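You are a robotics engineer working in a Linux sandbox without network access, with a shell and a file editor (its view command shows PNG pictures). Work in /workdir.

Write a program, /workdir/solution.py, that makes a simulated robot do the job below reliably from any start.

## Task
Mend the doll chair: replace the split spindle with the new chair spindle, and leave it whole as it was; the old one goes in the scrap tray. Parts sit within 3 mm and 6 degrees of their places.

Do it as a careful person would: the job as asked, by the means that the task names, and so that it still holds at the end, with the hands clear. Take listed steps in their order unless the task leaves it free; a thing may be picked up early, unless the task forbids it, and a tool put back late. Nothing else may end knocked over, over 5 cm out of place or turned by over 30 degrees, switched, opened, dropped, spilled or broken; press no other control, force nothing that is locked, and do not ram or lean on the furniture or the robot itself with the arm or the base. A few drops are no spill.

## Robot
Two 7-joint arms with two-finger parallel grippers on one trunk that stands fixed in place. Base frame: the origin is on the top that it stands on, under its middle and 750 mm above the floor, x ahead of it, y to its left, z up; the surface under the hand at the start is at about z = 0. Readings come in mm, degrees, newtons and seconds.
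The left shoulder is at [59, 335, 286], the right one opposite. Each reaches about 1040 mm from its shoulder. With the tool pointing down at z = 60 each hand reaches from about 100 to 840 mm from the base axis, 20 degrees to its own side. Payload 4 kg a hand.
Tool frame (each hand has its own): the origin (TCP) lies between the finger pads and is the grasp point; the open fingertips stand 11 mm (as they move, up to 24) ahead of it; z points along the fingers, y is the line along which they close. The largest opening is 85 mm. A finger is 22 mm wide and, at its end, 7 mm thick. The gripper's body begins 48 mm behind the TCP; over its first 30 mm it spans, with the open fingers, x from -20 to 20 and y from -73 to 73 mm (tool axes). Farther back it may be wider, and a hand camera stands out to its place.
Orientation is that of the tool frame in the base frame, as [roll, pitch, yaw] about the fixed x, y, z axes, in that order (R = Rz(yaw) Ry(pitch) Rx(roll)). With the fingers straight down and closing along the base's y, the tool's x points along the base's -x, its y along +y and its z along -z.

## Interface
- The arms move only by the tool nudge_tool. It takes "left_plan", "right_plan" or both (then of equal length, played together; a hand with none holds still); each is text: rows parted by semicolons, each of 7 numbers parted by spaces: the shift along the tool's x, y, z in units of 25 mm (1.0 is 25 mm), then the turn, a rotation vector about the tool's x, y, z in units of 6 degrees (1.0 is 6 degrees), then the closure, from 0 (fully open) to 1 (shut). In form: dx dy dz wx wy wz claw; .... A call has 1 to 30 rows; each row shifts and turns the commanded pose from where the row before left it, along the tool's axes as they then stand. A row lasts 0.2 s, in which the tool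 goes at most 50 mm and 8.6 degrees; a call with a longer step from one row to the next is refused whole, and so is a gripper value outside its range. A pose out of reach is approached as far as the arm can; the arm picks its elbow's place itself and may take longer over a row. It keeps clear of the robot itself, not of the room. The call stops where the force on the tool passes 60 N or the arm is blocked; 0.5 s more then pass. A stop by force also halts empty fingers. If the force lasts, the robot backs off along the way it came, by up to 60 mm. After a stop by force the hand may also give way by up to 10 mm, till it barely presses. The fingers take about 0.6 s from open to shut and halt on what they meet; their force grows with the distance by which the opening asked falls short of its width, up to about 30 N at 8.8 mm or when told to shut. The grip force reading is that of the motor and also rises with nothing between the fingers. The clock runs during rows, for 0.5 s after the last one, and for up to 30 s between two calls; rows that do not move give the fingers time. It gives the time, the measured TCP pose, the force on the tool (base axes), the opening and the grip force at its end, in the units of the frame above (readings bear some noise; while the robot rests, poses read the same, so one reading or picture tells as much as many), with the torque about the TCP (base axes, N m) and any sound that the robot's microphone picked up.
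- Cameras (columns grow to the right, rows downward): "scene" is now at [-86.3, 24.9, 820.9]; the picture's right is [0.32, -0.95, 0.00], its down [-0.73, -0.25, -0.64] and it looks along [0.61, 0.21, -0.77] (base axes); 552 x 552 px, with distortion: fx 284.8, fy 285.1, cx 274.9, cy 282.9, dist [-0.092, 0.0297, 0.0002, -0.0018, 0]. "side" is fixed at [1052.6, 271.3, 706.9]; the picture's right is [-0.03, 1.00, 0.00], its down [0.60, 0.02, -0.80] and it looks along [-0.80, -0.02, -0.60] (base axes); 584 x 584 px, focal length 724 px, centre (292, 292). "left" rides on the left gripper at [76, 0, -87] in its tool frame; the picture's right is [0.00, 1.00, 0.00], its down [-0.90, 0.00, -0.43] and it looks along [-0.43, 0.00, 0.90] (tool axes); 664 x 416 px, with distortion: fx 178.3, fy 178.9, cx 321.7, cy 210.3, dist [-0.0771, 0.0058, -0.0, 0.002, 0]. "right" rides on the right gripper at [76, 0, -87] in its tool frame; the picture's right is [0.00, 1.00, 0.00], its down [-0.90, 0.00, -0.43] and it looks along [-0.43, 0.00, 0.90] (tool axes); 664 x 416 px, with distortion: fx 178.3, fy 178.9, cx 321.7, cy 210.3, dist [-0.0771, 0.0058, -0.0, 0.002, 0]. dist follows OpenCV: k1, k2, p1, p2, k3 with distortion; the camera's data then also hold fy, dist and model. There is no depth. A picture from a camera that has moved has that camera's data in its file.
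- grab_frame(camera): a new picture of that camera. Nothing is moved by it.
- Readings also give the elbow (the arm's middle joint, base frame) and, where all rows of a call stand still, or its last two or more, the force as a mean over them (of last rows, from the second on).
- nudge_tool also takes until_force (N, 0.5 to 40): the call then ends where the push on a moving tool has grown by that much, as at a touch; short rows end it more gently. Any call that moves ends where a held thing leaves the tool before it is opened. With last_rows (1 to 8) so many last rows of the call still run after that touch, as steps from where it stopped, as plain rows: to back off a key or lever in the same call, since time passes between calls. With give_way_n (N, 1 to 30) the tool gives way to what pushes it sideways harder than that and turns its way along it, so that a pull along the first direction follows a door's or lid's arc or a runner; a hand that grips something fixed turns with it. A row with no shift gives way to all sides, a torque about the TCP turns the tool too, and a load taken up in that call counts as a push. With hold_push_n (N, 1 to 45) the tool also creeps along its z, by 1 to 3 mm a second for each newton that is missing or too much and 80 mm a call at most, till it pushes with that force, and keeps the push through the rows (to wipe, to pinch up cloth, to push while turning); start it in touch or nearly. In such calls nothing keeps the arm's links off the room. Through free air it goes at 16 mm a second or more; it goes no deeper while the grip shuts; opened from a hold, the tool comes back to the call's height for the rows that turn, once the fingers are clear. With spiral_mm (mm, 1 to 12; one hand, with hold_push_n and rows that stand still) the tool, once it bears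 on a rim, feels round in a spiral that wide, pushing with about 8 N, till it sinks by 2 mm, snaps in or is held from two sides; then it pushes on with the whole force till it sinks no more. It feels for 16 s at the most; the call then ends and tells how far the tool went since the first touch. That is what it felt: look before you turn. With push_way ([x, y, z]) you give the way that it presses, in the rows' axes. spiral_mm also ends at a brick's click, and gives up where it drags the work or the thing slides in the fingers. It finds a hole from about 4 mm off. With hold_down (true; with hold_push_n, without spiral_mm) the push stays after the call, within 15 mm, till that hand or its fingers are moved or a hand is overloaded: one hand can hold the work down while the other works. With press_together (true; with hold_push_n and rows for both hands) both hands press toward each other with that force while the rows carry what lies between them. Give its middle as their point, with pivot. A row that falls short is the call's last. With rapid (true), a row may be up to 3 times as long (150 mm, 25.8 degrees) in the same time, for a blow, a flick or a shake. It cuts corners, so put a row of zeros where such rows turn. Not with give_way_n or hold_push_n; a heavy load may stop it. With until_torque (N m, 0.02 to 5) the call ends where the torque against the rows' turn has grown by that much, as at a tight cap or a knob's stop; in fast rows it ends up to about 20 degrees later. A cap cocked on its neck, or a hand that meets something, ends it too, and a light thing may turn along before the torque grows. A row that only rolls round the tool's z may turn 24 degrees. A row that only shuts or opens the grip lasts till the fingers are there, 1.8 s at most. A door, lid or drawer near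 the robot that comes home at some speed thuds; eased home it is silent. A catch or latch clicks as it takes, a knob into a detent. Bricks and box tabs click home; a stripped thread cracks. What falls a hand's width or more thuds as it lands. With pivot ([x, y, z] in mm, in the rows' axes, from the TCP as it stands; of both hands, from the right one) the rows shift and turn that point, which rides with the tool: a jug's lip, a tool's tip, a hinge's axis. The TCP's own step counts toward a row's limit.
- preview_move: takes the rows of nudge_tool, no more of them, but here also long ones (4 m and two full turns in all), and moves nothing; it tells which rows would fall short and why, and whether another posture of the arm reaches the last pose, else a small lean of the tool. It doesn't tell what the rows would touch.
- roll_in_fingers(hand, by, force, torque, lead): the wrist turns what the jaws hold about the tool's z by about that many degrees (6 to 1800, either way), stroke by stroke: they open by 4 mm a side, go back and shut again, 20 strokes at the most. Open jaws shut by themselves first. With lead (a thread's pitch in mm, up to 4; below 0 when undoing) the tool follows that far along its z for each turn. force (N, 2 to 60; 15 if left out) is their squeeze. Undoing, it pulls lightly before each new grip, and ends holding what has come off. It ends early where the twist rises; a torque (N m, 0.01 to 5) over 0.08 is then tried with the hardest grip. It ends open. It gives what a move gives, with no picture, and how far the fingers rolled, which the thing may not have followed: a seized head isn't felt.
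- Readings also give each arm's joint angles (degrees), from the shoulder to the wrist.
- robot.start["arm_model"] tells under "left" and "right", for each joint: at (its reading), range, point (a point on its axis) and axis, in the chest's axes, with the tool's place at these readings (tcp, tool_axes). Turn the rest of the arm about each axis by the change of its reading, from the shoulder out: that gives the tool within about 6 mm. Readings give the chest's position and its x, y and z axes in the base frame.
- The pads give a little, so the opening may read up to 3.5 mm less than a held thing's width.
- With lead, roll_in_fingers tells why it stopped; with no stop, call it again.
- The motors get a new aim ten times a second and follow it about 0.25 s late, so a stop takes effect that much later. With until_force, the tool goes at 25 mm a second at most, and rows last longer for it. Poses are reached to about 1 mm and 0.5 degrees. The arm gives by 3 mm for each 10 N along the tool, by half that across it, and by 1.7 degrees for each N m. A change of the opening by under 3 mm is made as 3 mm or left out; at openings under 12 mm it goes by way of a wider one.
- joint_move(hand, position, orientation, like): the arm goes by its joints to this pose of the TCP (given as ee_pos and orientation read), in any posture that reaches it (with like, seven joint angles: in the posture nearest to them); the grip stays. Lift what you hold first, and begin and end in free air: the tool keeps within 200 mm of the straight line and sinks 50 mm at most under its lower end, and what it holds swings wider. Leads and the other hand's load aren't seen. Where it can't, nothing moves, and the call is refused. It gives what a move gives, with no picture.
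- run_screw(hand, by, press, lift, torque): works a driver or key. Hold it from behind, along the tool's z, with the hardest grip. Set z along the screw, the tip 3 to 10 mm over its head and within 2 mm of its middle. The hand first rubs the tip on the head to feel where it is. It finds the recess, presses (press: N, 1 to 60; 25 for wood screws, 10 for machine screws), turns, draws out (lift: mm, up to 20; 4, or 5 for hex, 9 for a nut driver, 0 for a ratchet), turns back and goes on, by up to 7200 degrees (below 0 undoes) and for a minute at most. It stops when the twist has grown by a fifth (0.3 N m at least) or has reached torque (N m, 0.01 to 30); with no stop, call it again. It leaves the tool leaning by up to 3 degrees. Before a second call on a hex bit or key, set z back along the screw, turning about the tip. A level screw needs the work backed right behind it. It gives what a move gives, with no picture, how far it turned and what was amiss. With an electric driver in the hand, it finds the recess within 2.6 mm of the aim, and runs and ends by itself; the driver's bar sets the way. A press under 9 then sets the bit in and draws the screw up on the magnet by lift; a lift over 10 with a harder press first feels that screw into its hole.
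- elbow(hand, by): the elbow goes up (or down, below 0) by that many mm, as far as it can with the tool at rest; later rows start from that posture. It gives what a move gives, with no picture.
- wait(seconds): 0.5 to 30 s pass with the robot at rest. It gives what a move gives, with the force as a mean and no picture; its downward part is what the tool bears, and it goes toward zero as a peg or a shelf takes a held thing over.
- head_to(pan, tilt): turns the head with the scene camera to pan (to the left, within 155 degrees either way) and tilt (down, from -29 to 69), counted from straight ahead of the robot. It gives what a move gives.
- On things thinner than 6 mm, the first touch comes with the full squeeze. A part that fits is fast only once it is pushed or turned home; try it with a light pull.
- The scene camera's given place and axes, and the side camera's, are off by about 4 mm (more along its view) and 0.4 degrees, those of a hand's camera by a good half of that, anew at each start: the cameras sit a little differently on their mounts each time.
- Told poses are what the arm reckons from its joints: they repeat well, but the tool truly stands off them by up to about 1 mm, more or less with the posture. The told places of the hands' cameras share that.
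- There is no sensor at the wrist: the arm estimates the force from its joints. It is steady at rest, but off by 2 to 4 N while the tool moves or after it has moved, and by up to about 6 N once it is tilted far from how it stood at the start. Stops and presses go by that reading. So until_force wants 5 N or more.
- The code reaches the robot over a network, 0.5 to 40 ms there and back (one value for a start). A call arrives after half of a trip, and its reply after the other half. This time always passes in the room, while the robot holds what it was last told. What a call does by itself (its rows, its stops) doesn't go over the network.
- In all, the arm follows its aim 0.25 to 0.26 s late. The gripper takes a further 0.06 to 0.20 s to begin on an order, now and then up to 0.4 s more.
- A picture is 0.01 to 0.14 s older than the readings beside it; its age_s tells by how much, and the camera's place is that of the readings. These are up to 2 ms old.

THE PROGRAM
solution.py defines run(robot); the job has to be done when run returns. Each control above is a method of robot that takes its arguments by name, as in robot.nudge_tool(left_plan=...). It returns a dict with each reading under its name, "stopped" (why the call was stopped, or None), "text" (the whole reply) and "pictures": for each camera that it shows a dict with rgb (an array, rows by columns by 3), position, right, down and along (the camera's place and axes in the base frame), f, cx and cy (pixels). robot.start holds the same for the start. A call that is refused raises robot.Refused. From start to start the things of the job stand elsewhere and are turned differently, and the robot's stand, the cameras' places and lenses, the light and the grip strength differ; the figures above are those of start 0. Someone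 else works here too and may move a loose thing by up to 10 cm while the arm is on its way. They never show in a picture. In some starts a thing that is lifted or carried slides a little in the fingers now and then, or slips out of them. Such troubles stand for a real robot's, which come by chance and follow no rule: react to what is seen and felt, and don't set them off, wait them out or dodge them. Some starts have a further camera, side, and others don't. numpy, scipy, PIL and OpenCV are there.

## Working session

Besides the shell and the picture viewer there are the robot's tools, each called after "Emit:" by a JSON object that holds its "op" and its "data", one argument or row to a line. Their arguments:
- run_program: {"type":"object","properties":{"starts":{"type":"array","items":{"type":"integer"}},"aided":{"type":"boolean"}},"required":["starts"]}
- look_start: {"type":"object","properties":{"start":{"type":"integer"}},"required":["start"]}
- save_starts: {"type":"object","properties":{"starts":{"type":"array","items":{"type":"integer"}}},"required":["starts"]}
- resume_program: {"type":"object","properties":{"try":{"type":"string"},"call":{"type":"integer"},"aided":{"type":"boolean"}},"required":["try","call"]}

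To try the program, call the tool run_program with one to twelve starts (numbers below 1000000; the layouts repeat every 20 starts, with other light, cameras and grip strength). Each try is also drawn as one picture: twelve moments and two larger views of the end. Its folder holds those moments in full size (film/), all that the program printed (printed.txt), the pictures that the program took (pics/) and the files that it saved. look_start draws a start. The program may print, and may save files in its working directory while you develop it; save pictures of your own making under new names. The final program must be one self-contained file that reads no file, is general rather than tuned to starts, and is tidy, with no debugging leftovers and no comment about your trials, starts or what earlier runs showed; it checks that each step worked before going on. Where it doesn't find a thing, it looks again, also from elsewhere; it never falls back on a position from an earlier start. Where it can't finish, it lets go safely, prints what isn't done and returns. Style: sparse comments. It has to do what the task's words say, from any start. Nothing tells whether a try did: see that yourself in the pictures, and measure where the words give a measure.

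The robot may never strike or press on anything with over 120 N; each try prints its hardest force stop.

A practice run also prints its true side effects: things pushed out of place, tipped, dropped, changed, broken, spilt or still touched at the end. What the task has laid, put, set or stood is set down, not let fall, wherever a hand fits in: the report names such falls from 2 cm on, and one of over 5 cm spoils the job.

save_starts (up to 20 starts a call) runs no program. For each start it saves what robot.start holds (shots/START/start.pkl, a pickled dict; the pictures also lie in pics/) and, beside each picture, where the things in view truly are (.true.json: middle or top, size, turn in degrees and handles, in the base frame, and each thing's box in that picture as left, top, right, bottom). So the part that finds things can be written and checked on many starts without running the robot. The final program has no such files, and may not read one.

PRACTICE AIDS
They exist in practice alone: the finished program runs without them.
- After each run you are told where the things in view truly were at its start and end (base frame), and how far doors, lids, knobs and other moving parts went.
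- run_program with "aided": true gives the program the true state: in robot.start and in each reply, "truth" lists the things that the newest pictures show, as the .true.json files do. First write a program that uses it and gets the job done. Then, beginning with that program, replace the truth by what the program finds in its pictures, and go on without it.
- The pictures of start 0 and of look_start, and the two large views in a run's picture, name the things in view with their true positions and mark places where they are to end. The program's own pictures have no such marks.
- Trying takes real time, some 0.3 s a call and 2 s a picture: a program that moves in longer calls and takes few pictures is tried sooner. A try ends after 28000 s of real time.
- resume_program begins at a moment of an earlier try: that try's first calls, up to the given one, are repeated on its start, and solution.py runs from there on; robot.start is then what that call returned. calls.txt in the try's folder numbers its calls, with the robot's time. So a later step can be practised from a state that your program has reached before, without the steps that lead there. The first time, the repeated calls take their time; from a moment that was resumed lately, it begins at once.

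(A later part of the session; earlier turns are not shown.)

```bash
cd /workdir/dev; cat 50_scene.py
```

```text
CAMERA = np.array([76.0, 0.0, -87.0])
RIGHT_REST = Pose([400, -190, 430], aimed(20))
WORK_AREA = SHOULDERS["left"] * [1, 1, 0] + 400 * flat(22)


class Scene:
    """The robot, the things of the job as last measured, and the ways of measuring them."""

    def __init__(self, robot):
        self.robot, self.readings = robot, dict(robot.start)
        self.left, self.right = (Arm(robot, side, self.readings) for side in ("left", "right"))
        self.mount, self.table, self.first_views, self.first_bodies = Pose(), None, [], []
        self.chair = chair = Thing("chair", (SEAT, upright(0, -50, 95.5)),
                                   *[(POST, upright(u, 0, 173)) for u in (-60, 60)],
                                   *[(SPINDLE, upright(u, 0, 154)) for u in (-30, 30)])
        self.tray = Thing("scrap tray", (TRAY, upright(0, 0, 15)))
        self.holder = Thing("spindle holder", (HOLDER, upright(0, 0, 10)), (HOLDER_TOP, upright(0, 0, 19.2)))
        self.bottle = Thing("oil bottle", *BOTTLE)
        self.fixtures = [self.chair, self.tray, self.holder, self.bottle]

        self.finials = []
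        for side in (-1, 1):
            peg = Site(chair, (side * 60, 0, 242.5), ALL_ROUND, depth=12)
            park = Site(chair, (side * 45, -71, SEAT_TOP + 11.5), ALL_ROUND, tolerance=(8, 8, 6))
            self.finials.append(Part("finial", FINIAL, 20, 38, FINIAL_GRASPS, peg, peg, park))
            self.finials[-1].fast = True
        top = Site(chair, (0, 0, 218), ALL_ROUND[:1], depth=38, hover=12)
        park = Site(chair, (0, -102, SEAT_TOP + 13), ALL_ROUND[:1], tolerance=(12, 8, 6), hover=30)
        self.rail = Part("crest rail", RAIL, 20, 36, RAIL_GRASPS, top, top, park)
        self.socket = Site(chair, (0, 0, 154), [spin("z", yaw) for yaw in range(30, 360, 60)], depth=12)
        laid = [spin("z", yaw + skew) @ spin("y", 84) @ spin("z", roll)
                for yaw in (90, -90) for skew in (0, 12, -12) for roll in (0, 180)]
        scrap = Site(self.tray, (0, 0, 20), laid, tolerance=(36, 30, 15), hover=100)
        stand = Site(self.holder, (0, 0, 71), ALL_ROUND, depth=12)
        self.split = Part("split spindle", SPLIT, 12, 20, SPLIT_GRASPS, self.socket, scrap, scrap)
        self.new = Part("new spindle", SPINDLE, 12, 22, NEW_GRASPS, stand, self.socket, stand)
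        self.parts = [*self.finials, self.rail, self.split, self.new]
        self.beside_socket = Site(chair, (0, -18, SEAT_TOP + 63), self.socket.stances, hover=20)
        self.new.likely, self.bottle.sure, self.rail.likely, self.rail.sure = 0.12, 0.16, 0.4, 0.45

    @property
    def things(self):
        """All whose place is known."""
        every = self.fixtures + self.parts
        return [thing for thing in every if not any(other.lost and thing.rides(other) for other in every)]

    @property
    def held(self):
        return next((part for part in self.parts if part.carrier is self.left), None)

    def bodies(self, but=None):
        things = [thing for thing in self.things if thing is not self.held and not thing.rides(but)]
        legs = [(LEGS, self.chair.pose @ upright(0, -50, 44))] * (self.chair in things)
        return [body for thing in things for body in thing.bodies()] + legs

    def room(self, but=None, arm=None):
        """A function that tells how far spheres keep from the table, the things and the given arm."""
        bodies = [(shape, pose.inv()) for shape, pose in self.bodies(but)]
        others = arm.balls() if arm else None

        def free(balls):
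            points = balls[..., :3]
            nearest = np.min([points[..., 2]] + [shape.distance(into(points)) for shape, into in bodies], 0)
            return np.minimum(np.min(nearest - balls[..., 3], -1), clearance(balls, others) if arm else np.inf)
        return free

    def go(self, goal):
        """Take the left hand, with what it holds, to a pose."""
        left, room = self.left, self.room(arm=self.right)
        cargo = placed(self.held.local, self.held.shape.balls()) if self.held else np.zeros((0, 4))
        if angle(left.aim.R[:, 2], goal.R[:, 2]) > 20:
            left.travel(left.within_reach(left.aim, (400, 430)), room, cargo)
            left.swing(left.within_reach(goal, (400, 430)))
        left.travel(goal, room, cargo)

    def look(self):
        self.readings.update(self.robot.wait(seconds=0.5))
        self.check_grip()
        picture = self.robot.grab_frame(camera="left")["pictures"]["left"]
        view = View(picture, (self.left.pose, self.left.opening), self.right.balls(), self.mount)
        view.balance(self.table, self.bodies())
        self.table = view.table
        return view

    def check_grip(self):
        part = self.held
        if part and self.left.opening < part.width / 2:
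            part.put(part.pose)
            part.lost = True
            raise Trouble(f"the {part.name} slipped out of the fingers")

    def spread(self, thing):
        """How far a thing may have strayed since it was last measured."""
        if thing is self.held:
            return np.array([2.0, 0.7, 0.5 if thing.shape.round else 1.5, 0.5, thing.shape.half.max() / 25, 0.3])
        if thing in self.parts and thing.site and thing.site.depth:
            return np.array([0.7, 0.7, 0.3, 0.5, 0.5, 0.2])
        return sliding(thing.pose, 4.0)

    def measure(self, *things):
        """Measure things in a new picture. Gives those that don't show where they were."""
        views, missing = [self.look()], []
        before = [thing.local for thing in things]
        fit(views, self.things, {thing: self.spread(thing) for thing in things}, (4, 2.5, 1.5))
        for thing, local in zip(things, before):
            if thing is self.held:
                self.measure_held(views, local)
            elif support(views, self.things, thing) < thing.likely:
                thing.local = local
                missing.append(thing)
        return missing

    def confirm(self, *things):
        """Measure things, and search for the first that isn't where it was."""
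        for thing in self.measure(*things)[:1]:
            self.seek(thing) if thing in self.parts else self.find(thing, [])

    def measure_held(self, views, local):
        """Try whether the held part has slid or swung further than a plain fit follows.

        On a slim part a slide along the fingers looks like one across them, so that is left to touch.
        """
        part = self.held
        tries = [(support(views, self.things, part) + 0.05 * (not part.slid), part.local)]
        depths = [0] if part.shape.round else range(-10, 16, 5)
        swings = [0] if part in self.finials else range(-6, 7, 3)
        if tries[0][0] < part.sure + 0.25:
            for x, z, swing in itertools.product(range(-12, 13, 4), depths, swings):
                part.local = Pose([x, 0, z], spin("y", swing)) @ local
                fit(views, self.things, {part: self.spread(part)}, (3, 1.5))
                tries.append((support(views, self.things, part) - norm([x, z, swing]) / 400, part.local))
        part.local = max(tries, key=lambda entry: entry[0])[1]
        part.slid |= part.local.gap(local)[0] > 2.5

    def tour(self, tools):
        """Look from each of these poses that the hand can get to."""
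        for tool in tools:
            if clearance(self.left.balls(tool, WIDEST), self.right.balls()) > 15:
                with contextlib.suppress(NoWay):
                    self.go(tool)
                    yield self.look()

    def vantages(self, middle):
        """Poses from which the table round middle is seen."""
        left = self.left
        for aside, out in (-22, 0), (22, 0), (0, 130), (0, -130), (-55, 0), (55, 0):
            heading = np.clip(left.heading(middle) + aside, -40, 120)
            radius = norm((middle - left.shoulder)[:2]) - 70 + out
            yield left.within_reach(Pose(left.shoulder + max(radius, 150) * flat(heading), aimed(heading, 10)), [470])

    def close_ups(self, part):
        """Two poses from which a part is seen from nearby, from unlike sides."""
        room, spot = self.room(but=part, arm=self.right), part.pose.p
        tools = [Pose(spot + height * UP + aside * flat(heading), aimed(heading))
                 for height in (100, 150, 220, 300) for aside in (0, 50) for heading in range(0, 360, 30)]
        tools = [tool for tool in tools if self.left.slack(tool) > 5 and room(placed(tool, hand_balls(40))) > 12
                 and room(chain(tool(CAMERA), spot + 10 * UP, 3)) > -2]
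        for _ in range(2):
            if tools:
                best = min(tools, key=lambda tool: norm(tool.p - spot) + self.left.aim.gap(tool)[1] / 10)
                tools = [tool for tool in tools if tool.gap(best)[1] > 140]
                yield best

    def guesses(self, views, thing, middle, reach):
        """Poses worth a closer check, best first, each with its contrast and what the thing would rest on."""
        others, found = self.bodies(thing), []
        if thing not in self.parts:
            thing.put(Pose())
            bodies = [body for other in self.things if other.rides(thing) for body in other.bodies()]
            step = 4 if thing in (self.chair, self.tray) else 3
            return [(*guess, None) for guess in sweep(views, bodies, others, middle, reach, step, 4)]
        room = self.room(but=thing)
        tops = [(None, 0.0, Pose(middle), [reach, reach]),
                (self.chair, SEAT_TOP, self.chair.pose @ upright(0, -50), SEAT.half[:2]),
                (self.tray, TRAY_FLOOR, self.tray.pose, TRAY.half[:2])]
        for carrier, floor, centre, half in tops:
            for rest in thing.rests(floor):
                for contrast, spot in sweep(views, [(thing.shape, rest)], others, centre.p,
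                                            max(half) + thing.shape.half.max(), 2.5, 6):
                    pose = spot @ rest
                    core = placed(pose, thing.shape.balls()) * [1, 1, 1, 0]
                    if (np.all(np.abs(centre.inv()(pose.p)[:2]) < half) and norm((pose.p - middle)[:2]) < reach
                            and room(core) > 2 and any(view.sees(core[:, :3], others).mean() > 0.6 for view in views)):
                        found.append((contrast, pose, carrier))
        return sorted(found, key=lambda guess: -guess[0])

    def detect(self, views, thing, middle, reach):
        """Put a thing where the pictures bear it out best. Tells whether they do so well enough."""
        before = thing.carrier, thing.local, thing.lost
        starts = [(thing.sure - thing.likely, thing.pose, thing.carrier)] * (not thing.lost)
        thing.lost, tries = False, []
        starts += [(0, pose, carrier) for _, pose, carrier in self.guesses(views, thing, middle, reach)[:4]]
        for bonus, start, carrier in starts:
            for pose in thing.variants(start):
                thing.put(pose, carrier)
                tilt = np.array([0, 0, 0, 2, 2, 0]) * (thing in (self.split, self.new))
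                fit(views, self.things, {thing: sliding(pose, 8.0) + tilt}, (4, 3, 2, 1.5))
                tries.append((support(views, self.things, thing) + bonus, carrier, thing.local))
        score, thing.carrier, thing.local = max(tries, key=lambda entry: entry[0], default=(0, None, None))
        if score < thing.sure:
            thing.carrier, thing.local, thing.lost = before
        return score >= thing.sure

    def find(self, thing, views):
        """Search for a fixture in the given pictures, then in more from other places, nearby first."""
        middle, reach = (WORK_AREA, 500) if thing.lost else (thing.pose.p, 140)
        if len(views) > 1 and self.detect(views, thing, middle, reach):
            return
        for count, view in enumerate(self.tour(self.vantages(middle))):
            views.append(view)
            if count and self.detect(views, thing, middle, min(reach + 80 * (count - 1), 500)):
                return
        raise NotFound(f"the {thing.name} was not found")

    def leads(self, part):
        """Where a missing part may be: where it was, in a site near there, where the first pictures have changed."""
        middle, changes, tried = part.pose.p, [], []
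        if not part.lost:
            yield part.pose, part.carrier
        for site in dict.fromkeys(part.sites):
            vacant = all(other.site is not site for other in self.parts)
            if site.depth and vacant and norm((site.pose().p - middle)[:2]) < 100:
                yield site.pose(), site.carrier
        moved = [other for other in self.parts if other is not part and other.site is not other.origin]
        moved = [body for other in moved for body in other.bodies()]
        for batch in self.first_views[:2], self.first_views[2:]:
            for old in batch:
                self.left.grip(old.grip[1])
                changes += [Change(view, old, self.first_bodies, moved) for view in self.tour([old.grip[0]])]
            self.left.grip(40)
            for contrast, pose, carrier in self.guesses(changes, part, middle, 350):
                if contrast > 0.15 and len(tried) < 2 * len(changes) and all(norm(pose.p - spot) > 25 for spot in tried):
                    tried.append(pose.p)
                    yield pose, carrier

    def seek(self, part):
        """Search for a part. One that shows nowhere else is taken to be where it was last felt."""
        before = part.carrier, part.local, part.lost
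        for pose, carrier in self.leads(part):
            part.put(pose, carrier)
            part.lost = False
            views = list(self.tour(self.close_ups(part)))
            if views and self.detect(views, part, pose.p, 25):
                part.site = next((site for site in part.sites if site.holds(part.pose)), None)
                return
            part.carrier, part.local, part.lost = before
        if part.lost:
            raise NotFound(f"the {part.name} was not found")

    def survey(self):
        """Find the chair, the camera's true seat on the hand, the tray and the new spindle."""
        left, chair = self.left, self.chair
        self.right.claw = 1.0
        self.right.move(RIGHT_REST)
        for thing in self.fixtures:
            thing.lost = True
        views = []
        self.find(chair, views)
        left.grip(40)
        for turn in (110, 0, -110):
            heading = left.heading(chair.pose.p) + turn
            self.go(left.within_reach(Pose(chair.pose([0, -20, 0]) - 45 * flat(heading), aimed(heading)), [320]))
            views.append(self.look())
        fit(views, self.things, {chair: sliding(chair.pose, 10)}, (8, 5, 3, 2, 1.5, 1.5), np.repeat([2.0, 0.3], 3))
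        if min(support([view], self.things, chair) for view in views[-3:]) < chair.sure:
            raise Trouble("the pictures of the chair don't agree")
        self.mount = views[0].told.inv() @ views[0].camera
        self.spot_split(views)
        for thing in self.tray, self.holder:
            self.find(thing, views)
        self.detect(views, self.bottle, WORK_AREA, 550)
        self.first_views, self.first_bodies = views, self.bodies()

    def spot_split(self, views):
        """The split spindle is the darkest of the three."""
        places, lightness = (-30, 0, 30), []
        for u in places:
            points = self.chair.pose([[u, 0, z] for z in range(120, 190, 4)])
            others = [body for body in self.bodies() if norm(body[1].p - self.chair.pose([u, 0, 154])) > 10]
            tones = [view.sample(view.tone, view.project(points[view.sees(points, others)])) - view.table
                     for view in views]
            lightness.append(np.vstack(tones).mean() if any(map(len, tones)) else np.inf)
        split = places[np.argmin(lightness)]
        self.chair.pieces[3:] = [(SPINDLE, upright(u, 0, 154)) for u in places if u != split]
        self.socket.point = (split, 0, 154)
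        self.split.local = Pose(self.socket.point)
```

```bash
cd /workdir/dev; cat 60_job.py
```

```text
class Job(Scene):
    def merit(self, tool, part, room, rise, opening):
        """How good a tool pose is for gripping or letting go; below 0 it touches or is out of reach."""
        slack = min(self.left.slack(pose) for pose in (tool, backed(tool, BACK), tool.moved(rise * UP)))
        if slack < -5:
            return 20 * slack
        free = room(placed(tool, hand_balls(opening)))
        ends = room(placed(tool, finger_ends(opening)))
        faults = min(free, 0) + min(slack, 0) + min(ends - 1, 0)
        merit = 10 + min(free, 20) + min(slack, 40) / 2 + 20 * faults - self.left.aim.gap(tool)[1] / 40
        merit -= 25 * sum(max(tool.gap(failed)) < 20 for failed in part.failed_grips)
        # From the chair's front the pale spindle shows against the table, not against the pale seat.
        return merit - 12 * (part is self.new) * tool.R[:, 0] @ self.chair.pose.R[:, 1]

    def best_stance(self, part, stances, grasp, rise, opening=None):
        room = self.room(but=part, arm=self.right)
        return max(((self.merit(stance @ grasp, part, room, rise, opening or part.opening), stance) for stance in stances),
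                   key=lambda entry: entry[0])

    def approach(self, aim, *things):
        """Go to the pose that aim() gives, measure things from there and make up for the difference."""
        goal, part = aim(), self.held
        stops = [(goal, things)]
        far = norm((goal.p - self.left.aim.p)[:2]) > 140 and goal.lean < 20
        if things[0] is self.chair and (far or part is self.new):
            height = CHAIR_TOP + 20 + (part.local.p[2] + part.shape.half[2] if part else 25)
            above = self.left.within_reach(goal, [max(height, goal.p[2] + 20)])
            stops = [(above, things), (goal, things[:1] if part is self.new else things)]
        for stop, measured in stops:
            self.go(stop)
            self.confirm(*measured)
            distance, turn = aim().gap(goal)
            if distance > 15 or turn > 12:
                raise Trouble(f"the {things[-1].name} or what bears it has moved")
        if self.left.aim.gap(goal)[0] > 5:
            self.go(aim())

    def seize(self, part, stance, grasp, opening=None):
        """Close the fingers on a part."""
        left, site, opening = self.left, part.site, opening or part.opening
        part.put(stance, part.carrier)
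        left.heard.clear()
        left.grip(opening)
        self.approach(lambda: backed(part.pose @ grasp, BACK), *filter(None, (part.carrier, part)))
        if part.site is not site:
            raise Trouble(f"the {part.name} is not where it was")
        left.grip(opening)
        tool = part.pose @ grasp
        left.settle(backed(tool, BACK - 8), 1.0)
        if not left.feel(tool, 9, 4) or left.pose.gap(tool)[0] < 3:
            left.settle(tool)
            left.grip(0)
            if abs(left.opening - part.width) < 3:
                part.carrier, part.local, part.site, part.slid = left, grasp.inv(), None, False
                return
            left.grip(opening)
        if not site:
            part.failed_grips.append(tool)
            part.lost = True
        left.move(backed(left.pose, BACK), 20)
        raise Trouble(f"the {part.name} could not be gripped")

    def release(self, part, site, pose):
        self.left.grip(part.opening)
        part.put(pose, site.carrier)
        part.site = site
        self.left.move(backed(self.left.aim, BACK), 20)
        if self.left.heard:
            part.fast = self.left.heard[-1] == "snap"

    def take(self, part, site):
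        """Grip a part in a way that also suits the site it goes to, and lift it clear."""
        options = []
        for (grasp, flaw), spare in itertools.product(part.grasps, [0] if part.site else [0, 16]):
            here, stance = self.best_stance(part, part.stances(), grasp, part.rise, part.opening + spare)
            there, _ = self.best_stance(part, map(site.pose, site.stances), grasp, site.depth + site.hover)
            options.append((here + there + 3 * min(here, there, 0) - flaw + spare, min(here, there), stance, grasp, spare))
        _, merit, stance, grasp, spare = max(options, key=lambda entry: entry[0])
        if merit < -40:
            raise Trouble(f"the {part.name} lies where it can't be taken")
        was = part.site
        self.seize(part, stance, grasp, part.opening + spare)
        start, lying = self.left.aim, part.pose
        stuck = "snap" in self.left.heard or self.left.feel(start.moved(part.rise * UP), 12, 4)
        if not (was and was.depth):
            self.measure(part)
        elif stuck or self.measure(was.carrier, part):
            self.check_grip()
            self.left.feel(start, 8, 2)
            self.release(part, was, lying)
            part.fast = part in self.finials
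            raise Trouble(f"the {part.name} does not come free")
        part.slid |= part is self.new and not was

    def bring(self, part, site):
        """Carry the held part to just above a site. Gives the tool's pose that would set it there."""
        hover = site.depth + site.hover
        stance = self.best_stance(part, map(site.pose, site.stances), part.local.inv(), hover)[1]
        place = site.carrier.pose.inv() @ stance

        def aim():
            return site.carrier.pose @ place @ part.local.inv()

        self.approach(lambda: aim().moved(hover * UP), site.carrier, part)
        if site.depth and part.slid:
            raise Trouble(f"the {part.name} has slid in the fingers")
        self.left.move(aim().moved(hover * UP))
        return aim()

    def touch_down(self, goal, hover):
        """Lower the held part onto a level top. Tells how much earlier than expected it met it."""
        left = self.left
        left.settle(goal.moved(min(hover, 30) * UP), 1.0)
        left.feel(goal.moved(-12 * UP), 7, 1.5)
        self.check_grip()
        early = left.pose.p[2] - goal.p[2]
        if early > 16:
            left.move(goal.moved(hover * UP), 10)
            raise Trouble(f"something is in the way of the {self.held.name}")
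        return early

    def gauge(self, part, site):
        """Feel how far the held part stands out of the fingers."""
        goal = self.bring(part, site)
        early = self.touch_down(goal, site.hover)
        part.put(part.pose.moved(-early * UP), self.left)
        part.slid = False
        self.left.move(self.left.pose.moved(site.hover * UP), 10)

    def put(self, part, site):
        """Set the held part down at a site and let go."""
        goal = self.bring(part, site)
        pose = goal @ part.local
        if site.depth:
            self.thread(part, goal, site.depth)
        else:
            self.touch_down(goal, site.hover)
        if part in self.finials and site is part.home:
            self.snap()
        if site.carrier is self.tray:
            pose = upright(*pose.p[:2], 0, bearing(pose.R[:, 2])) @ part.rests(TRAY_FLOOR)[-1]
        self.release(part, site, pose)
        if part in self.measure(site.carrier, part):
            self.seek(part)

    def thread(self, part, goal, depth):
        """Lower the held part into its hole or onto its pegs, trying a few places round the aim."""
        left = self.left
        for peck in PECKS[:1] + PECKS[1 + part.misses % 3 * 4:][:4]:
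            tool = goal.moved(spin("z", goal.yaw) @ [*peck, 0])
            left.settle(tool.moved((depth + 6) * UP), 0.4)
            left.feel(tool.moved(-5 * UP), 7, 1.5 if depth > 20 else 1.0)
            self.check_grip()
            height = left.pose.p[2] - goal.p[2]
            if height < 4.5:
                return
            left.move(left.pose.moved(max(depth + 6 - height, 5) * UP), 10)
            if height > depth + 4:
                break
        part.misses, part.slid = part.misses + 1, True
        raise Trouble(f"the {part.name} does not go into its place")

    def snap(self):
        """Push the held finial home on its peg."""
        left = self.left
        start = left.pose
        for force in (20, 35):
            if "snap" in left.heard:
                break
            left.feel(start.moved(-force * 0.8 * UP), force, 1.0)
        left.move(left.pose.moved(0.5 * UP))

    @contextlib.contextmanager
    def hand_on_chair(self, finials):
        """Bring the right hand onto the chair and away again. Gives stances to take the finials in."""
        left, right, chair = self.left, self.right, self.chair
        heading = left.heading(chair.pose.p)
        aside = chair.pose.p - 70 * flat(heading) + 50 * flat(heading + 90)
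        self.go(left.within_reach(Pose(aside, aimed(heading)), [340]))
        for hold, stances in plan_hold(left, right, chair.pose, self.room(), finials)[:12]:
            near = backed(hold.moved(40 * UP), 110)
            way = [Pose([*backed(near, 40).p[:2], max(340, near.p[2])], hold.R), near, hold.moved(25 * UP)]
            if right.can_pass(*way, hold):
                break
        else:
            raise Trouble("the right hand can't reach the chair")
        planned, passed = chair.pose, [RIGHT_REST]
        try:
            for stop in way:
                if stop is way[-1]:
                    self.confirm(chair)
                    if max(chair.pose.gap(planned)) > 4:
                        raise Trouble("the chair has moved")
                right.move(stop)
                passed.append(stop)
            right.settle(hold.moved(4 * UP), 1.0)
            yield [planned.inv() @ stance for stance in stances]
        finally:
            right.strain(passed.pop(), 10)
            for stop in reversed(passed):
                right.move(stop)

    def press(self, force, unloaded):
        """Sink the right hand till it pushes that hard. Its aim goes inward, as the arm gives outward."""
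        right = self.right
        for _ in range(10):
            if (right.force - unloaded)[2] > force:
                return
            right.strain(right.aim.moved(-5 * UP - 1.2 * flat(right.heading(right.aim.p))), 1.5)
        raise Trouble("the right hand does not bear on the chair")

    def loosen(self):
        """Pop the finials while the chair is held down, and leave them loose on their pegs."""
        left, finials = self.left, [finial for finial in self.finials if finial.fast]
        with self.hand_on_chair(finials) as stances:
            unloaded = self.right.force
            self.press(15, unloaded)
            for finial, stance in zip(finials, stances):
                self.seize(finial, self.chair.pose @ stance, FINIAL_GRASPS[0][0])
                start, slack = left.aim, left.force
                for lift in range(2, 20, 2):
                    if lift == 10:
                        self.press(30, unloaded)
                    left.strain(start.moved(lift * UP), 1.0)
                    if "pop" in left.heard or (left.pose.p[2] - start.p[2] > 7 and (slack - left.force)[2] < 5):
                        finial.fast = False
                        break
                self.check_grip()
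                left.feel(start.moved((0 if finial.fast else 4.5) * UP), 7, 1.0)
                self.release(finial, finial.home, (self.chair.pose @ stance).moved(1.5 * UP))
                if finial.fast:
                    raise Trouble("a finial does not come off")

    def next_move(self):
        """The part to move next and where to, or None when all are in place."""
        finials = sorted(self.finials, key=lambda finial: finial is not self.held)
        if self.new.site is self.socket:
            moves = [(part, part.home) for part in (self.split, self.rail, *finials)]
        else:
            moves = [(part, part.park) for part in (*finials, self.rail, self.split)] + [(self.new, self.socket)]
        for part, site in moves:
            if part.site is not site or (part in finials and site is part.home and not part.fast):
                return part, part.park if part in finials and part.local.lean > 25 else site
        return None

    def step(self, part, site):
        if part.lost:
            self.seek(part)
        elif part is self.held and part is self.new and part.slid:
            self.gauge(part, self.beside_socket)
        elif part is self.held:
            self.put(part, part.park if part.slid else site)
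        elif part.site is site:
            grasp = FINIAL_GRASPS[0][0]
            stance = self.best_stance(part, part.stances(), grasp, 0)[1]
            self.seize(part, stance, grasp)
            self.snap()
            self.release(part, site, stance)
            if not part.fast:
                raise Trouble("a finial does not snap on")
        elif any(finial.fast for finial in self.finials) and site is part.park and part is not self.split:
            self.loosen()
        else:
            self.take(part, site)

    def recover(self):
        """Lift the hand away from what it ran into, and see where the chair stands now."""
        self.left.feel(self.left.aim.moved(40 * UP), 12, 4)
        self.find(self.chair, [])

    def mend(self):
        """Work till all is in place or too much has gone wrong."""
        chores, troubles = [self.survey], 0
        for _ in range(80):
            try:
                if chores:
                    chores[0]()
                    chores.pop(0)
                elif move := self.next_move():
                    self.step(*move)
                else:
                    return
            except (Trouble, self.robot.Refused) as trouble:
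                print("Trouble:", trouble)
                troubles += getattr(trouble, "weight", 1)
                if troubles > 14:
                    return
                if isinstance(trouble, Bump) and not chores:
                    chores.append(self.recover)
                with contextlib.suppress(Trouble):
                    self.check_grip()

    def withdraw(self):
        """Set down whatever is still held, and lift the hands clear."""
        left, part = self.left, self.held
        with contextlib.suppress(Trouble, self.robot.Refused):
            if part:
                self.put(part, part.park)
        with contextlib.suppress(Trouble, self.robot.Refused):
            if self.held:
                self.go(left.within_reach(Pose(self.tray.pose.p, left.aim.R), [300]))
                left.feel(left.aim.moved(-left.aim.p[2] * UP), 7, 3)
                left.grip(part.opening)
                part.put(part.pose)
                left.move(backed(left.aim, BACK), 20)
            self.go(left.within_reach(left.aim, [400]))

    def report(self):
        for part in self.parts:
            if part.site is not part.home:
                print(f"Not done: the {part.name} is not in its place.")
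            elif part in self.finials and not part.fast:
                print("Not done: a finial is not snapped on.")


def run(robot):
    job = Job(robot)
    job.mend()
    job.withdraw()
    job.report()
```

```bash
cd /workdir/dev; cat 90_dev.py 95_x.py lib.py sm.py sub.py; ls /workdir /workdir/*/ | head -80
```

```text
import pickle, builtins, time, traceback
_print = builtins.print
def log(*a):
    with open('log.txt', 'a') as f: _print(*a, file=f)
def print(*a):
    _print(*a); log('!!', *a)
np.set_printoptions(precision=1, suppress=True, linewidth=200)
TRUE = {'finial': 'walnut finial', 'new spindle': 'chair spindle', 'chair': 'doll chair'}
class Spy:
    def __init__(self, robot):
        self.r, self.start, self.Refused, self.truth, self.pic, self.n = robot, robot.start, robot.Refused, [], None, 0
    def __getattr__(self, name):
        def call(**k):
            self.n += 1
            try: r = getattr(self.r, name)(**k)
            except self.Refused as e:
                log('      # refused', name, e); raise
            if name == 'grab_frame': self.truth, self.pic = r.get('truth') or [], r['pictures']['left']
            else:
                tail = [x for x in r['text'].split('\n') if not re.match(r'(t:|left_|right_|chest|head pan|left joints|right joints|stops so|every row)', x)]
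                if tail: log('      #', self.n, r.get('t'), name[:5], ' | '.join(tail).replace('the force on the tool changed by as much as was asked', 'touch').split('; the commanded')[0][:200])
            return r
        return call
class Dev(Job):
    shots = []
    def state(self):
        every = [self.chair, self.tray, self.holder, *self.parts, self.bottle]
        return [(t.local.p, t.local.R, 'left' if t.carrier is self.left else every.index(t.carrier) if t.carrier else None, t.lost,
                 t.sites.index(t.site) if getattr(t, 'site', None) else None) for t in every]
    def look(self):
        v = super().look()
        self.shots.append(dict(tag=self.tag, pic=self.robot.pic, truth=self.robot.truth, state=self.state(), mount=(self.mount.p, self.mount.R), table=v.table, n=self.robot.n,
                               readings={k: x for k, x in self.readings.items() if k.startswith(('left', 'right'))}))
        self.view = v
        return v
    def error(self, t):
        p = t.pose([0, -50, 122] if t is self.chair else [0, 0, 15] if t is self.tray else [0, 0, 10] if t is self.holder else [0, 0, 45] if t is self.bottle else [0, 0, 0])
        c = [np.array(x['centre']) - p for x in self.robot.truth if x['name'] == TRUE.get(t.name, t.name) and 'centre' in x]
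        return min(c, key=norm) if c else ''
    def measure(self, *things, **kw):
        before = [t.pose if t is not self.held else t.local for t in things]; self.tag = 'confirm ' + ','.join(t.name for t in things)
        k = len(self.shots)
        try: return super().measure(*things, **kw)
        finally:
            if len(self.shots) > k:
                self.shots[k]['after'] = self.state(); self.shots[k]['things'] = [[self.chair, self.tray, self.holder, *self.parts, self.bottle].index(t) for t in things]
                log('   ', k, *[f"{t.name[:5]}{'*' * (t is self.held)} s{support([self.view], self.things, t):.2f} d{'%.1f/%.1f' % b.gap(t.pose if t is not self.held else t.local)} e{self.error(t)}" for t, b in zip(things, before)])
    def seek(self, part):
        self.tag = 'seek ' + part.name; log('  seek', part.name, 'shot', len(self.shots)); super().seek(part)
    def guesses(self, views, thing, *a):
        g = super().guesses(views, thing, *a)
        if views and isinstance(views[0], Change):
            log('  leads', len(views), *[f'{c:.2f}{p.p.round()}' for c, p, _ in g[:4]], 'true', [(x['centre'], x.get('tilt')) for x in self.robot.truth if x['name'] == TRUE.get(thing.name, thing.name) and (x['centre'][2] < 150 or thing is not self.new)])
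        return g
    def detect(self, views, thing, *a):
        t0 = time.process_time(); ok = super().detect(views, thing, *a)
        log('  ? detect', thing.name, len(views), ok, ok and round(support(views, self.things, thing), 2), thing.pose.p, round(thing.pose.lean), 'e', self.error(thing), f'{time.process_time() - t0:.0f}s')
        return ok
    def step(self, part, site):
        log('step', self.robot.n, self.readings['t'], part.name, 'held' * (part is self.held), '->', site.point, 'w', self.left.opening, np.round(self.readings['left_joint angles']).astype(int))
        super().step(part, site)
    def press(self, force, unloaded):
        super().press(force, unloaded); log('  press', self.right.force - unloaded, self.right.pose.p)
def run(robot):
    job = Dev(Spy(robot)); job.tag = 'survey'
    try:
        hook(job); job.mend(); job.withdraw(); job.report()
    except Exception:
        log(traceback.format_exc()); raise
    finally:
        log('end', job.robot.n, job.readings['t'], 'cpu', round(time.process_time()), 'mount', job.mount.p); pickle.dump(job.shots, open('shots.pkl', 'wb'))
def hook(job):
    """drop parts on purpose, to try the recovery"""
    if not DROPS: return
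    rng = np.random.default_rng(int(abs(job.left.pose.p[0] * 1000 + job.right.pose.p[1] * 77)) + SEED)
    todo, play, seize, origin = list(DROPS), job.left.play, job.seize, []
    def seizing(*a):
        seize(*a); origin[:] = job.left.pose.p[:2]
    def cut(poses, **k):
        part = job.held
        far = [i for i, p in enumerate(poses) if part and norm(p.p[:2] - origin) > 20 and i]
        if far and part.name in todo and not k and len(poses) > 4:
            todo.remove(part.name)
            play(poses[:rng.choice(far) + 1]); job.left.grip(part.width + 14); job.left.grip(0)
            log('DROP', part.name, job.robot.n, part.pose.p); job.check_grip()
        return play(poses, **k)
    job.left.play, job.seize = cut, seizing
DROPS, SEED = [], 0
DROPS = ['split spindle', 'new spindle']
import os
for f in('10_geometry.py','20_vision.py','30_motion.py','40_plan.py','50_scene.py','60_job.py','overlay.py','data.py'): exec(open('/workdir/dev/'+f).read())
np.set_printoptions(precision=2,suppress=True,linewidth=200)
RUNS=sorted(glob.glob('/workdir/runs/015_start0')+glob.glob('/workdir/runs/016_*')+glob.glob('/workdir/runs/018_*'))
def shots(run): return pickle.load(open(run+'/shots.pkl','rb'))
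def lab(im,t):
    im=np.ascontiguousarray(im); cv2.putText(im,t,(4,14),0,.5,(255,255,0),1); return im
def track(run):
    """yield (shot, view, dict name->list of (shape,pose)) using the truth"""
    mem={}
    for s in shots(run):
        g={}
        for t in s['truth'] or []: g.setdefault(t['name'],[]).append(t)
        mem.update(g)
        if not all(k in mem for k in('doll chair','chair scrap')): continue
        c=mem['doll chair'][0]; C=upright(*c['centre'][:2],0,c['yaw'])@upright(0,50)
        W={'seat':[(SEAT,C@upright(0,-50,95.5))],'post':[(POST,C@upright(u,0,173)) for u in(-60,60)]}
        def P(t): return Pose(t['centre'],spin('z',t['yaw'])@(spin('y',90) if t.get('tilt',0)>60 else np.eye(3)))
        for n,sh in(('chair spindle',SPINDLE),('split spindle',SPLIT),('crest rail',RAIL),('walnut finial',FINIAL),('spindle holder',HOLDER)):
            W[n]=[(sh,P(t)) for t in g.get(n,[])]
        t=mem['chair scrap'][0]; W['tray']=[(TRAY,upright(*t['top'][:2],15,t['yaw']))]
        R=s['readings']; ra=Arm(None,'right',R)
        v=View(s['pic'],(pose_of(R,'left'),R['left_grip_width']),ra.balls())
        yield s,v,W,C
def view_of(s,mount=None):
    R=s['readings']; return View(s['pic'],(pose_of(R,'left'),R['left_grip_width']),Arm(None,'right',R).balls(),mount)
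def world():
    W={}
    W['chair']=c=Thing('chair',(SEAT,upright(0,-50,95.5)),*[(POST,upright(u,0,173)) for u in(-60,60)],*[(SPINDLE,upright(u,0,154)) for u in(-30,30)])
    W['tray']=Thing('tray',(TRAY,upright(0,0,15))); W['holder']=Thing('holder',(HOLDER,upright(0,0,10)),(HOLDER_TOP,upright(0,0,19.2)))
    for n,sh,car,p in(('split',SPLIT,c,(0,0,154)),('rail',RAIL,c,(0,0,218)),('f0',FINIAL,c,(-60,0,242.5)),('f1',FINIAL,c,(60,0,242.5)),('new',SPINDLE,W['holder'],(0,0,71))):
        W[n]=t=Thing(n,sh); t.carrier,t.local=car,upright(*p)
    return W
def known(W): return [t for t in W.values() if all(x.local is not None for x in W.values() if t.rides(x))]
def true_layout(T):
    g=lambda n:[t for t in T if t['name']==n]
    C,t,h=layout(T); 
    pts=[(C.inv()(x['centre']),x['centre']) for n in('chair spindle','split spindle','walnut finial','crest rail') for x in g(n) if x['centre'][2]>140]
    A=np.array([[30*round(l[0]/30),0] for l,p in pts]+[[0,-50]]); B=np.array([p[:2] for l,p in pts]+[g('doll chair')[0]['centre'][:2]])
    a,b=A-A.mean(0),B-B.mean(0); yaw=np.degrees(np.arctan2((a[:,0]*b[:,1]-a[:,1]*b[:,0]).sum(),(a*b).sum()))
    yaw=C.yaw+np.clip(wrap(yaw-C.yaw),-.5,.5)
    return dict(chair=upright(*(B.mean(0)-spin('z',yaw)[:2,:2]@A.mean(0)),0,yaw),tray=upright(*t.p[:2],0,t.yaw),holder=upright(*h.p[:2],0,h.yaw))
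def show(v,things,chosen,k=5,pad=14,reach=1.5,size=None):
    E=list(evidence(v,things,chosen,reach)); 
    if not E: return np.zeros((50,50,3),np.uint8)
    a=np.vstack([v.project(e[1]) for e in E]); x0,y0=np.maximum(a.min(0)-pad,0).astype(int); x1,y1=(a.max(0)+pad).astype(int)
    if size: k=min(size/(x1-x0),size/(y1-y0))
    im=cv2.resize((v.rgb-12).astype(np.uint8)[y0:y1,x0:x1],None,fx=k,fy=k,interpolation=cv2.INTER_CUBIC)
    for o,P,n,sh,su in E:
        for q,nn,d,w in zip(v.project(P),n,sh,su):
            f=lambda q:tuple(np.round((q-[x0,y0]+.5)*k-.5).astype(int).tolist())
            col=(0,200,0) if w>.5 else (0,0,255) if w>.2 else (255,0,255)
            cv2.circle(im,f(q),1,col,-1); 
            if w>.2: cv2.line(im,f(q),f(q+d*nn),col,1)
    return im
class Fake:
    def __init__(s,R): s.start=R
def scene_of(s,key='state'):
    """rebuild the Job and View of a dev shot"""
    j=Job(Fake(s['readings'])); every=[j.chair,j.tray,j.holder,*j.parts,j.bottle]
    for t,(p,R,c,lost,site) in zip(every,s.get(key) or s['state']):
        t.local=Pose(p,R); t.carrier=j.left if c=='left' else None if c is None else every[c]; t.lost=lost
        if hasattr(t,'sites'): t.site=None if site is None else t.sites[site]
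    j.mount=Pose(*s['mount']); v=view_of(s,j.mount); v.table=j.table=s['table']
    return j,v,every
"""summary of dev logs: sm.py 022"""
import sys,glob,re,numpy as np
for d in sorted(glob.glob(f'/workdir/runs/{sys.argv[1]}_*'),key=lambda d:int(d.split('start')[1])):
    try: L=open(d+'/log.txt').read().split('\n')
    except Exception as e: print(d,e); continue
    low={}; out=[]; touches=0; step=''
    for l in L+['step']:
        if l.startswith('step'):
            if touches>2: out.append(f'   {touches} touches in {step}')
            touches=0; step=l[:60]
        if '#' in l and 'touch' in l and 'snap' not in l: touches+=1
        elif l.startswith('!!') or 'Traceback' in l or 'Error' in l or ('? detect' in l and step) or ('#' in l and not re.search('pop|snap|touch',l)): out.append(l[:170])
        for n,h,s,dd,da in re.findall(r'(\w[\w ]{3}\w)(\*?) s([\d.]+) d([\d.]+)/([\d.]+)',l):
            low[n+h]=min(low.get(n+h,9),float(s))
            if float(dd)>3 or float(da)>2.5: out.append(l[:170])
    print(d[-12:].split('_')[1],[l for l in L if l.startswith('end')][-1:],' '.join(f'{k[:3]}{"*"*(k[-1]=="*")}{v:.2f}'.replace('0.','.') for k,v in low.items()))
    prev=None
    for o in out[:int(sys.argv[2]) if len(sys.argv)>2 else 12]:
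        if o!=prev: print('   ',o)
        prev=o
def sub(p,*pairs):
    s=open(p).read()
    for a,b in zip(pairs[::2],pairs[1::2]):
        assert s.count(a)==1,(p,a,s.count(a)); s=s.replace(a,b)
    open(p,'w').write(s)
/workdir:
dev
pics
runs
shots
solution.py
start0
tools_dump.py

/workdir/dev/:
10_geometry.py
20_vision.py
30_motion.py
40_plan.py
50_scene.py
60_job.py
90_dev.py
95_x.py
a1.py
a2.py
a3.py
a4.py
a5.py
a6.py
a7.py
a8.py
a9.py
b1.py
c1.py
c2.py
colours.pkl
d1.py
d2.py
d3.py
data.py
e1.py
f1.py
f2.py
h1.py
h2.py
h2b.py
h3.py
h4.py
h5.py
h6.py
lib.py
mk.sh
mont.py
o0.txt
o1.txt
old
old_vision.txt
overlay.py
p1.py
p2.py
p3.py
p4.py
p5.py
p6.py
p7.py
p8.py
probe_lib.py
q.py
rect.py
slips.py
slips2.py
sm.py
sub.py
sup2.py
t1.py
t2.py
t3.py
t4.py
t5.py
v1.py
v2.py

/workdir/pics/:
a.png
```

```bash
cd /workdir/dev; ls ../runs | tail -20; for s in 51 52; do echo == $s; grep -n -E "DROP|seek|leads|detect|!!" ../runs/026_start$s/log.txt | cut -c1-220 | head -50; done; cat d2.py d3.py
```

```text
023_start37
023_start38
023_start39
023_start40
024_start37
024_start41
024_start42
024_start43
024_start44
024_start45
024_start46
024_start47
025_start43
025_start48
025_start49
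025_start50
026_start43
026_start48
026_start51
026_start52
== 51
1:  ? detect chair 2 True 0.46 [609.6 286.2   0. ] 0 e [-2.3 -0.6  0. ] 6s
2:  ? detect scrap tray 5 True 0.59 [355.6 397.6   0. ] 0 e [-0.6  0.4  0. ] 3s
3:  ? detect spindle holder 5 True 0.39 [664.5 426.3   0. ] 0 e [-0.5  0.7  0. ] 12s
4:  ? detect oil bottle 5 True 0.3 [478.1 -27.3   0. ] 0 e [-0.1  2.3  0. ] 16s
38:DROP split spindle 153 [256.6 413.8 295.2]
39:!! Trouble: the split spindle slipped out of the fingers
41:  seek split spindle shot 22
42:  leads 2 0.30[272. 379.   7.] 0.28[282. 366.   7.] 0.27[259. 389.   7.] true [([263.0, 380.0, 7.0], 90)]
43:  ? detect split spindle 2 False False [271.6 378.8   7. ] 90 e [-8.6  1.2  0. ] 1s
44:  leads 5 0.37[277. 376.   7.] 0.33[267. 389.   7.] 0.32[284. 361.   7.] 0.29[257. 401.   7.] true [([263.0, 380.0, 7.0], 90)]
45:  ? detect split spindle 2 False False [256.6 401.3   7. ] 90 e [  6.4 -21.3   0. ] 1s
46:  ? detect split spindle 2 False False [294.1 348.8   7. ] 90 e [-31.1  31.2   0. ] 1s
47:!! Trouble: the split spindle was not found
49:  seek split spindle shot 33
50:  leads 2 0.30[274. 376.   7.] 0.28[264. 389.   7.] 0.28[284. 364.   7.] 0.25[254. 401.   7.] true [([263.0, 380.0, 7.0], 90)]
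51:  ? detect split spindle 2 False False [274.1 376.3   7. ] 90 e [-11.1   3.7   0. ] 1s
52:  ? detect split spindle 2 False False [254.1 401.3   7. ] 90 e [  8.9 -21.3   0. ] 1s
53:  leads 5 0.37[277. 376.   7.] 0.33[267. 389.   7.] 0.32[287. 364.   7.] 0.29[257. 401.   7.] true [([263.0, 380.0, 7.0], 90)]
54:  ? detect split spindle 2 False False [294.1 348.8   7. ] 90 e [-31.1  31.2   0. ] 1s
55:!! Trouble: the split spindle was not found
57:  seek split spindle shot 44
58:  leads 2 0.32[264. 386.   7.] 0.29[254. 399.   7.] 0.29[277. 376.   7.] 0.27[287. 364.   7.] true [([263.0, 380.0, 7.0], 90)]
59:  ? detect split spindle 2 False False [264.1 386.3   7. ] 90 e [-1.1 -6.3  0. ] 1s
60:  ? detect split spindle 2 False False [286.6 363.8   7. ] 90 e [-23.6  16.2   0. ] 1s
61:  ? detect split spindle 2 False False [241.6 408.8   7. ] 90 e [ 21.4 -28.8   0. ] 1s
62:  leads 5 0.36[274. 379.   7.] 0.33[264. 391.   7.] 0.33[284. 366.   7.] 0.29[252. 401.   7.] true [([263.0, 380.0, 7.0], 90)]
63:!! Trouble: the split spindle was not found
65:  seek split spindle shot 55
66:  leads 2 0.34[267. 386.   7.] 0.31[279. 376.   7.] 0.31[254. 396.   7.] 0.29[289. 364.   7.] true [([263.0, 380.0, 7.0], 90)]
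67:  ? detect split spindle 2 False False [266.6 386.3   7. ] 90 e [-3.6 -6.3  0. ] 1s
68:  ? detect split spindle 2 False False [289.1 363.8   7. ] 90 e [-26.1  16.2   0. ] 1s
69:  ? detect split spindle 2 False False [244.1 408.8   7. ] 90 e [ 18.9 -28.8   0. ] 1s
70:  leads 5 0.38[277. 376.   7.] 0.36[267. 389.   7.] 0.33[287. 364.   7.] 0.31[254. 399.   7.] true [([263.0, 380.0, 7.0], 90)]
71:!! Trouble: the split spindle was not found
72:!! Not done: the finial is not in its place.
73:!! Not done: the finial is not in its place.
74:!! Not done: the crest rail is not in its place.
75:!! Not done: the split spindle is not in its place.
76:!! Not done: the new spindle is not in its place.
== 52
1:  ? detect chair 2 True 0.46 [234.8 562.8   0. ] 0 e [0.1 3.7 0. ] 6s
2:  ? detect scrap tray 5 True 0.73 [333.7 336.4   0. ] 0 e [1.3 1.6 0. ] 3s
3:  ? detect spindle holder 5 True 0.34 [ 25.4 545.4   0. ] 0 e [-0.4  1.6  0. ] 12s
4:  ? detect oil bottle 5 True 0.3 [404.8 166.3   0. ] 0 e  16s
38:DROP split spindle 157 [333.9 336.8 120.2]
39:!! Trouble: the split spindle slipped out of the fingers
41:  seek split spindle shot 22
42:  leads 2 0.33[159. 572.   7.] 0.31[166. 589.   7.] 0.30[151. 557.   7.] 0.28[176. 607.   7.] true [([335.0, 337.0, 12.0], 90)]
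43:  ? detect split spindle 2 False False [158.9 571.8   7. ] 90 e [ 176.1 -234.8    5. ] 1s
44:  ? detect split spindle 2 False False [176.4 606.8   7. ] 90 e [ 158.6 -269.8    5. ] 1s
45:  ? detect split spindle 2 False False [143.9 541.8   7. ] 90 e [ 191.1 -204.8    5. ] 1s
46:  ? detect split spindle 2 False False [346.2 336.4  12. ] 90 e [-11.2   0.6   0. ] 1s
47:  leads 5 0.27[334. 336.  12.] 0.26[319. 339.  12.] 0.26[349. 336.  12.] 0.25[295. 495. 110.] true [([335.0, 337.0, 12.0], 90)]
48:  ? detect split spindle 2 False False [318.7 338.9  12. ] 90 e [16.3 -1.9  0. ] 1s
49:  ? detect split spindle 2 False False [295.1 495.3 110. ] 90 e [  39.9 -158.3  -98. ] 1s
50:!! Trouble: the split spindle was not found
52:  seek split spindle shot 39
53:  leads 2 0.34[159. 572.   7.] 0.32[166. 589.   7.] 0.31[151. 557.   7.] 0.29[176. 607.   7.] true [([335.0, 337.0, 12.0], 90)]
54:  ? detect split spindle 2 False False [158.9 571.8   7. ] 90 e [ 176.1 -234.8    5. ] 1s
55:  ? detect split spindle 2 False False [176.4 606.8   7. ] 90 e [ 158.6 -269.8    5. ] 1s
56:  ? detect split spindle 2 False False [143.9 539.3   7. ] 90 e [ 191.1 -202.3    5. ] 1s
57:  ? detect split spindle 2 False False [326.2 336.4  12. ] 90 e [8.8 0.6 0. ] 1s
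58:  leads 5 0.28[331. 336.  12.] 0.27[346. 334.  12.] true [([335.0, 337.0, 12.0], 90)]
59:!! Trouble: the split spindle was not found
61:  seek split spindle shot 52
62:  leads 2 0.34[156. 567.   7.] 0.32[164. 582.   7.] 0.30[149. 552.   7.] 0.29[171. 597.   7.] true [([335.0, 337.0, 12.0], 90)]
63:  ? detect split spindle 2 False False [156.4 566.8   7. ] 90 e [ 178.6 -229.8    5. ] 1s
64:  ? detect split spindle 2 False False [171.4 596.8   7. ] 90 e [ 163.6 -259.8    5. ] 1s
65:  ? detect split spindle 2 False False [141.4 534.3   7. ] 90 e [ 193.6 -197.3    5. ] 1s
66:  ? detect split spindle 2 False False [346.2 333.9  12. ] 90 e [-11.2   3.1   0. ] 1s
67:  leads 5 0.27[331. 336.  12.] 0.26[346. 334.  12.] true [([335.0, 337.0, 12.0], 90)]
68:!! Trouble: the split spindle was not found
70:  seek split spindle shot 65
71:  leads 2 0.33[159. 572.   7.] 0.31[166. 589.   7.] 0.31[151. 557.   7.] 0.29[176. 607.   7.] true [([335.0, 337.0, 12.0], 90)]
72:  ? detect split spindle 2 False False [158.9 571.8   7. ] 90 e [ 176.1 -234.8    5. ] 1s
73:  ? detect split spindle 2 False False [176.4 606.8   7. ] 90 e [ 158.6 -269.8    5. ] 1s
74:  ? detect split spindle 2 False False [143.9 539.3   7. ] 90 e [ 191.1 -202.3    5. ] 1s
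75:  ? detect split spindle 2 True 0.21 [335.1 336.3  11.9] 90 e [-0.1  0.7  0.1] 1s
81:DROP new spindle 355 [ 55.5 548.  186.8]
82:!! Trouble: the new spindle slipped out of the fingers
84:  seek new spindle shot 77
85:  ? detect new spindle 2 False False [ 26.  545.3  71. ] 0 e [133.  106.7 -64. ] 1s
86:  leads 2 0.55[143. 661.   7.] 0.53[158. 651.   7.] 0.48[128. 671.   7.] 0.39[170. 641.   7.] true [([159.0, 652.0, 7.0], 90)]
87:  ? detect new spindle 2 True 0.59 [158.5 652.2   7. ] 89 e [ 0.5 -0.2  0. ] 1s
exec(open('lib.py').read())
import sys
S=shots('/workdir/runs/'+sys.argv[1]); ims=[]
for k in map(int,sys.argv[2:]):
    ims.append(lab(S[k]['pic']['rgb'][:330,130:530].copy(),str(k)))
sheet([cv2.resize(i,None,fx=1.5,fy=1.5) for i in ims],'d2.png',3)
# support of the carrier just after a lift
exec(open('lib.py').read())
import collections; D=collections.defaultdict(list)
for run in sorted(glob.glob('/workdir/runs/02[3-5]_*')):
    S=shots(run)
    for k,s in enumerate(S):
        if 'after' not in s or len(s['things'])!=1: continue
        j,v,E=scene_of(s); t=j.held
        if not t or E[s['things'][0]] is not t: continue
        c=j.holder if t is j.new else j.chair; b=c.pose
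        fit([v],j.things,{c:j.spread(c),t:j.spread(t)},(4,2.5,1.5)); sp=support([v],j.things,c)
        D[t.name].append((sp,*c.pose.gap(b)))
        if sp<.22 or c.pose.gap(b)[0]>2: print(run[-11:],k,t.name,round(sp,2),np.round(c.pose.gap(b),1))
for n,a in D.items(): print(n,len(a),np.percentile(a,[0,5,50,100],axis=0).T.round(2).tolist())
```

```bash
cd /workdir/dev; export OMP_NUM_THREADS=1; python3 d2.py 026_start51 22 23 24 25 29 30; cp ../pics/d2.png ../pics/d2a.png; python3 d2.py 026_start52 30 31 35 36 73 74
```

```text
(no output)
```

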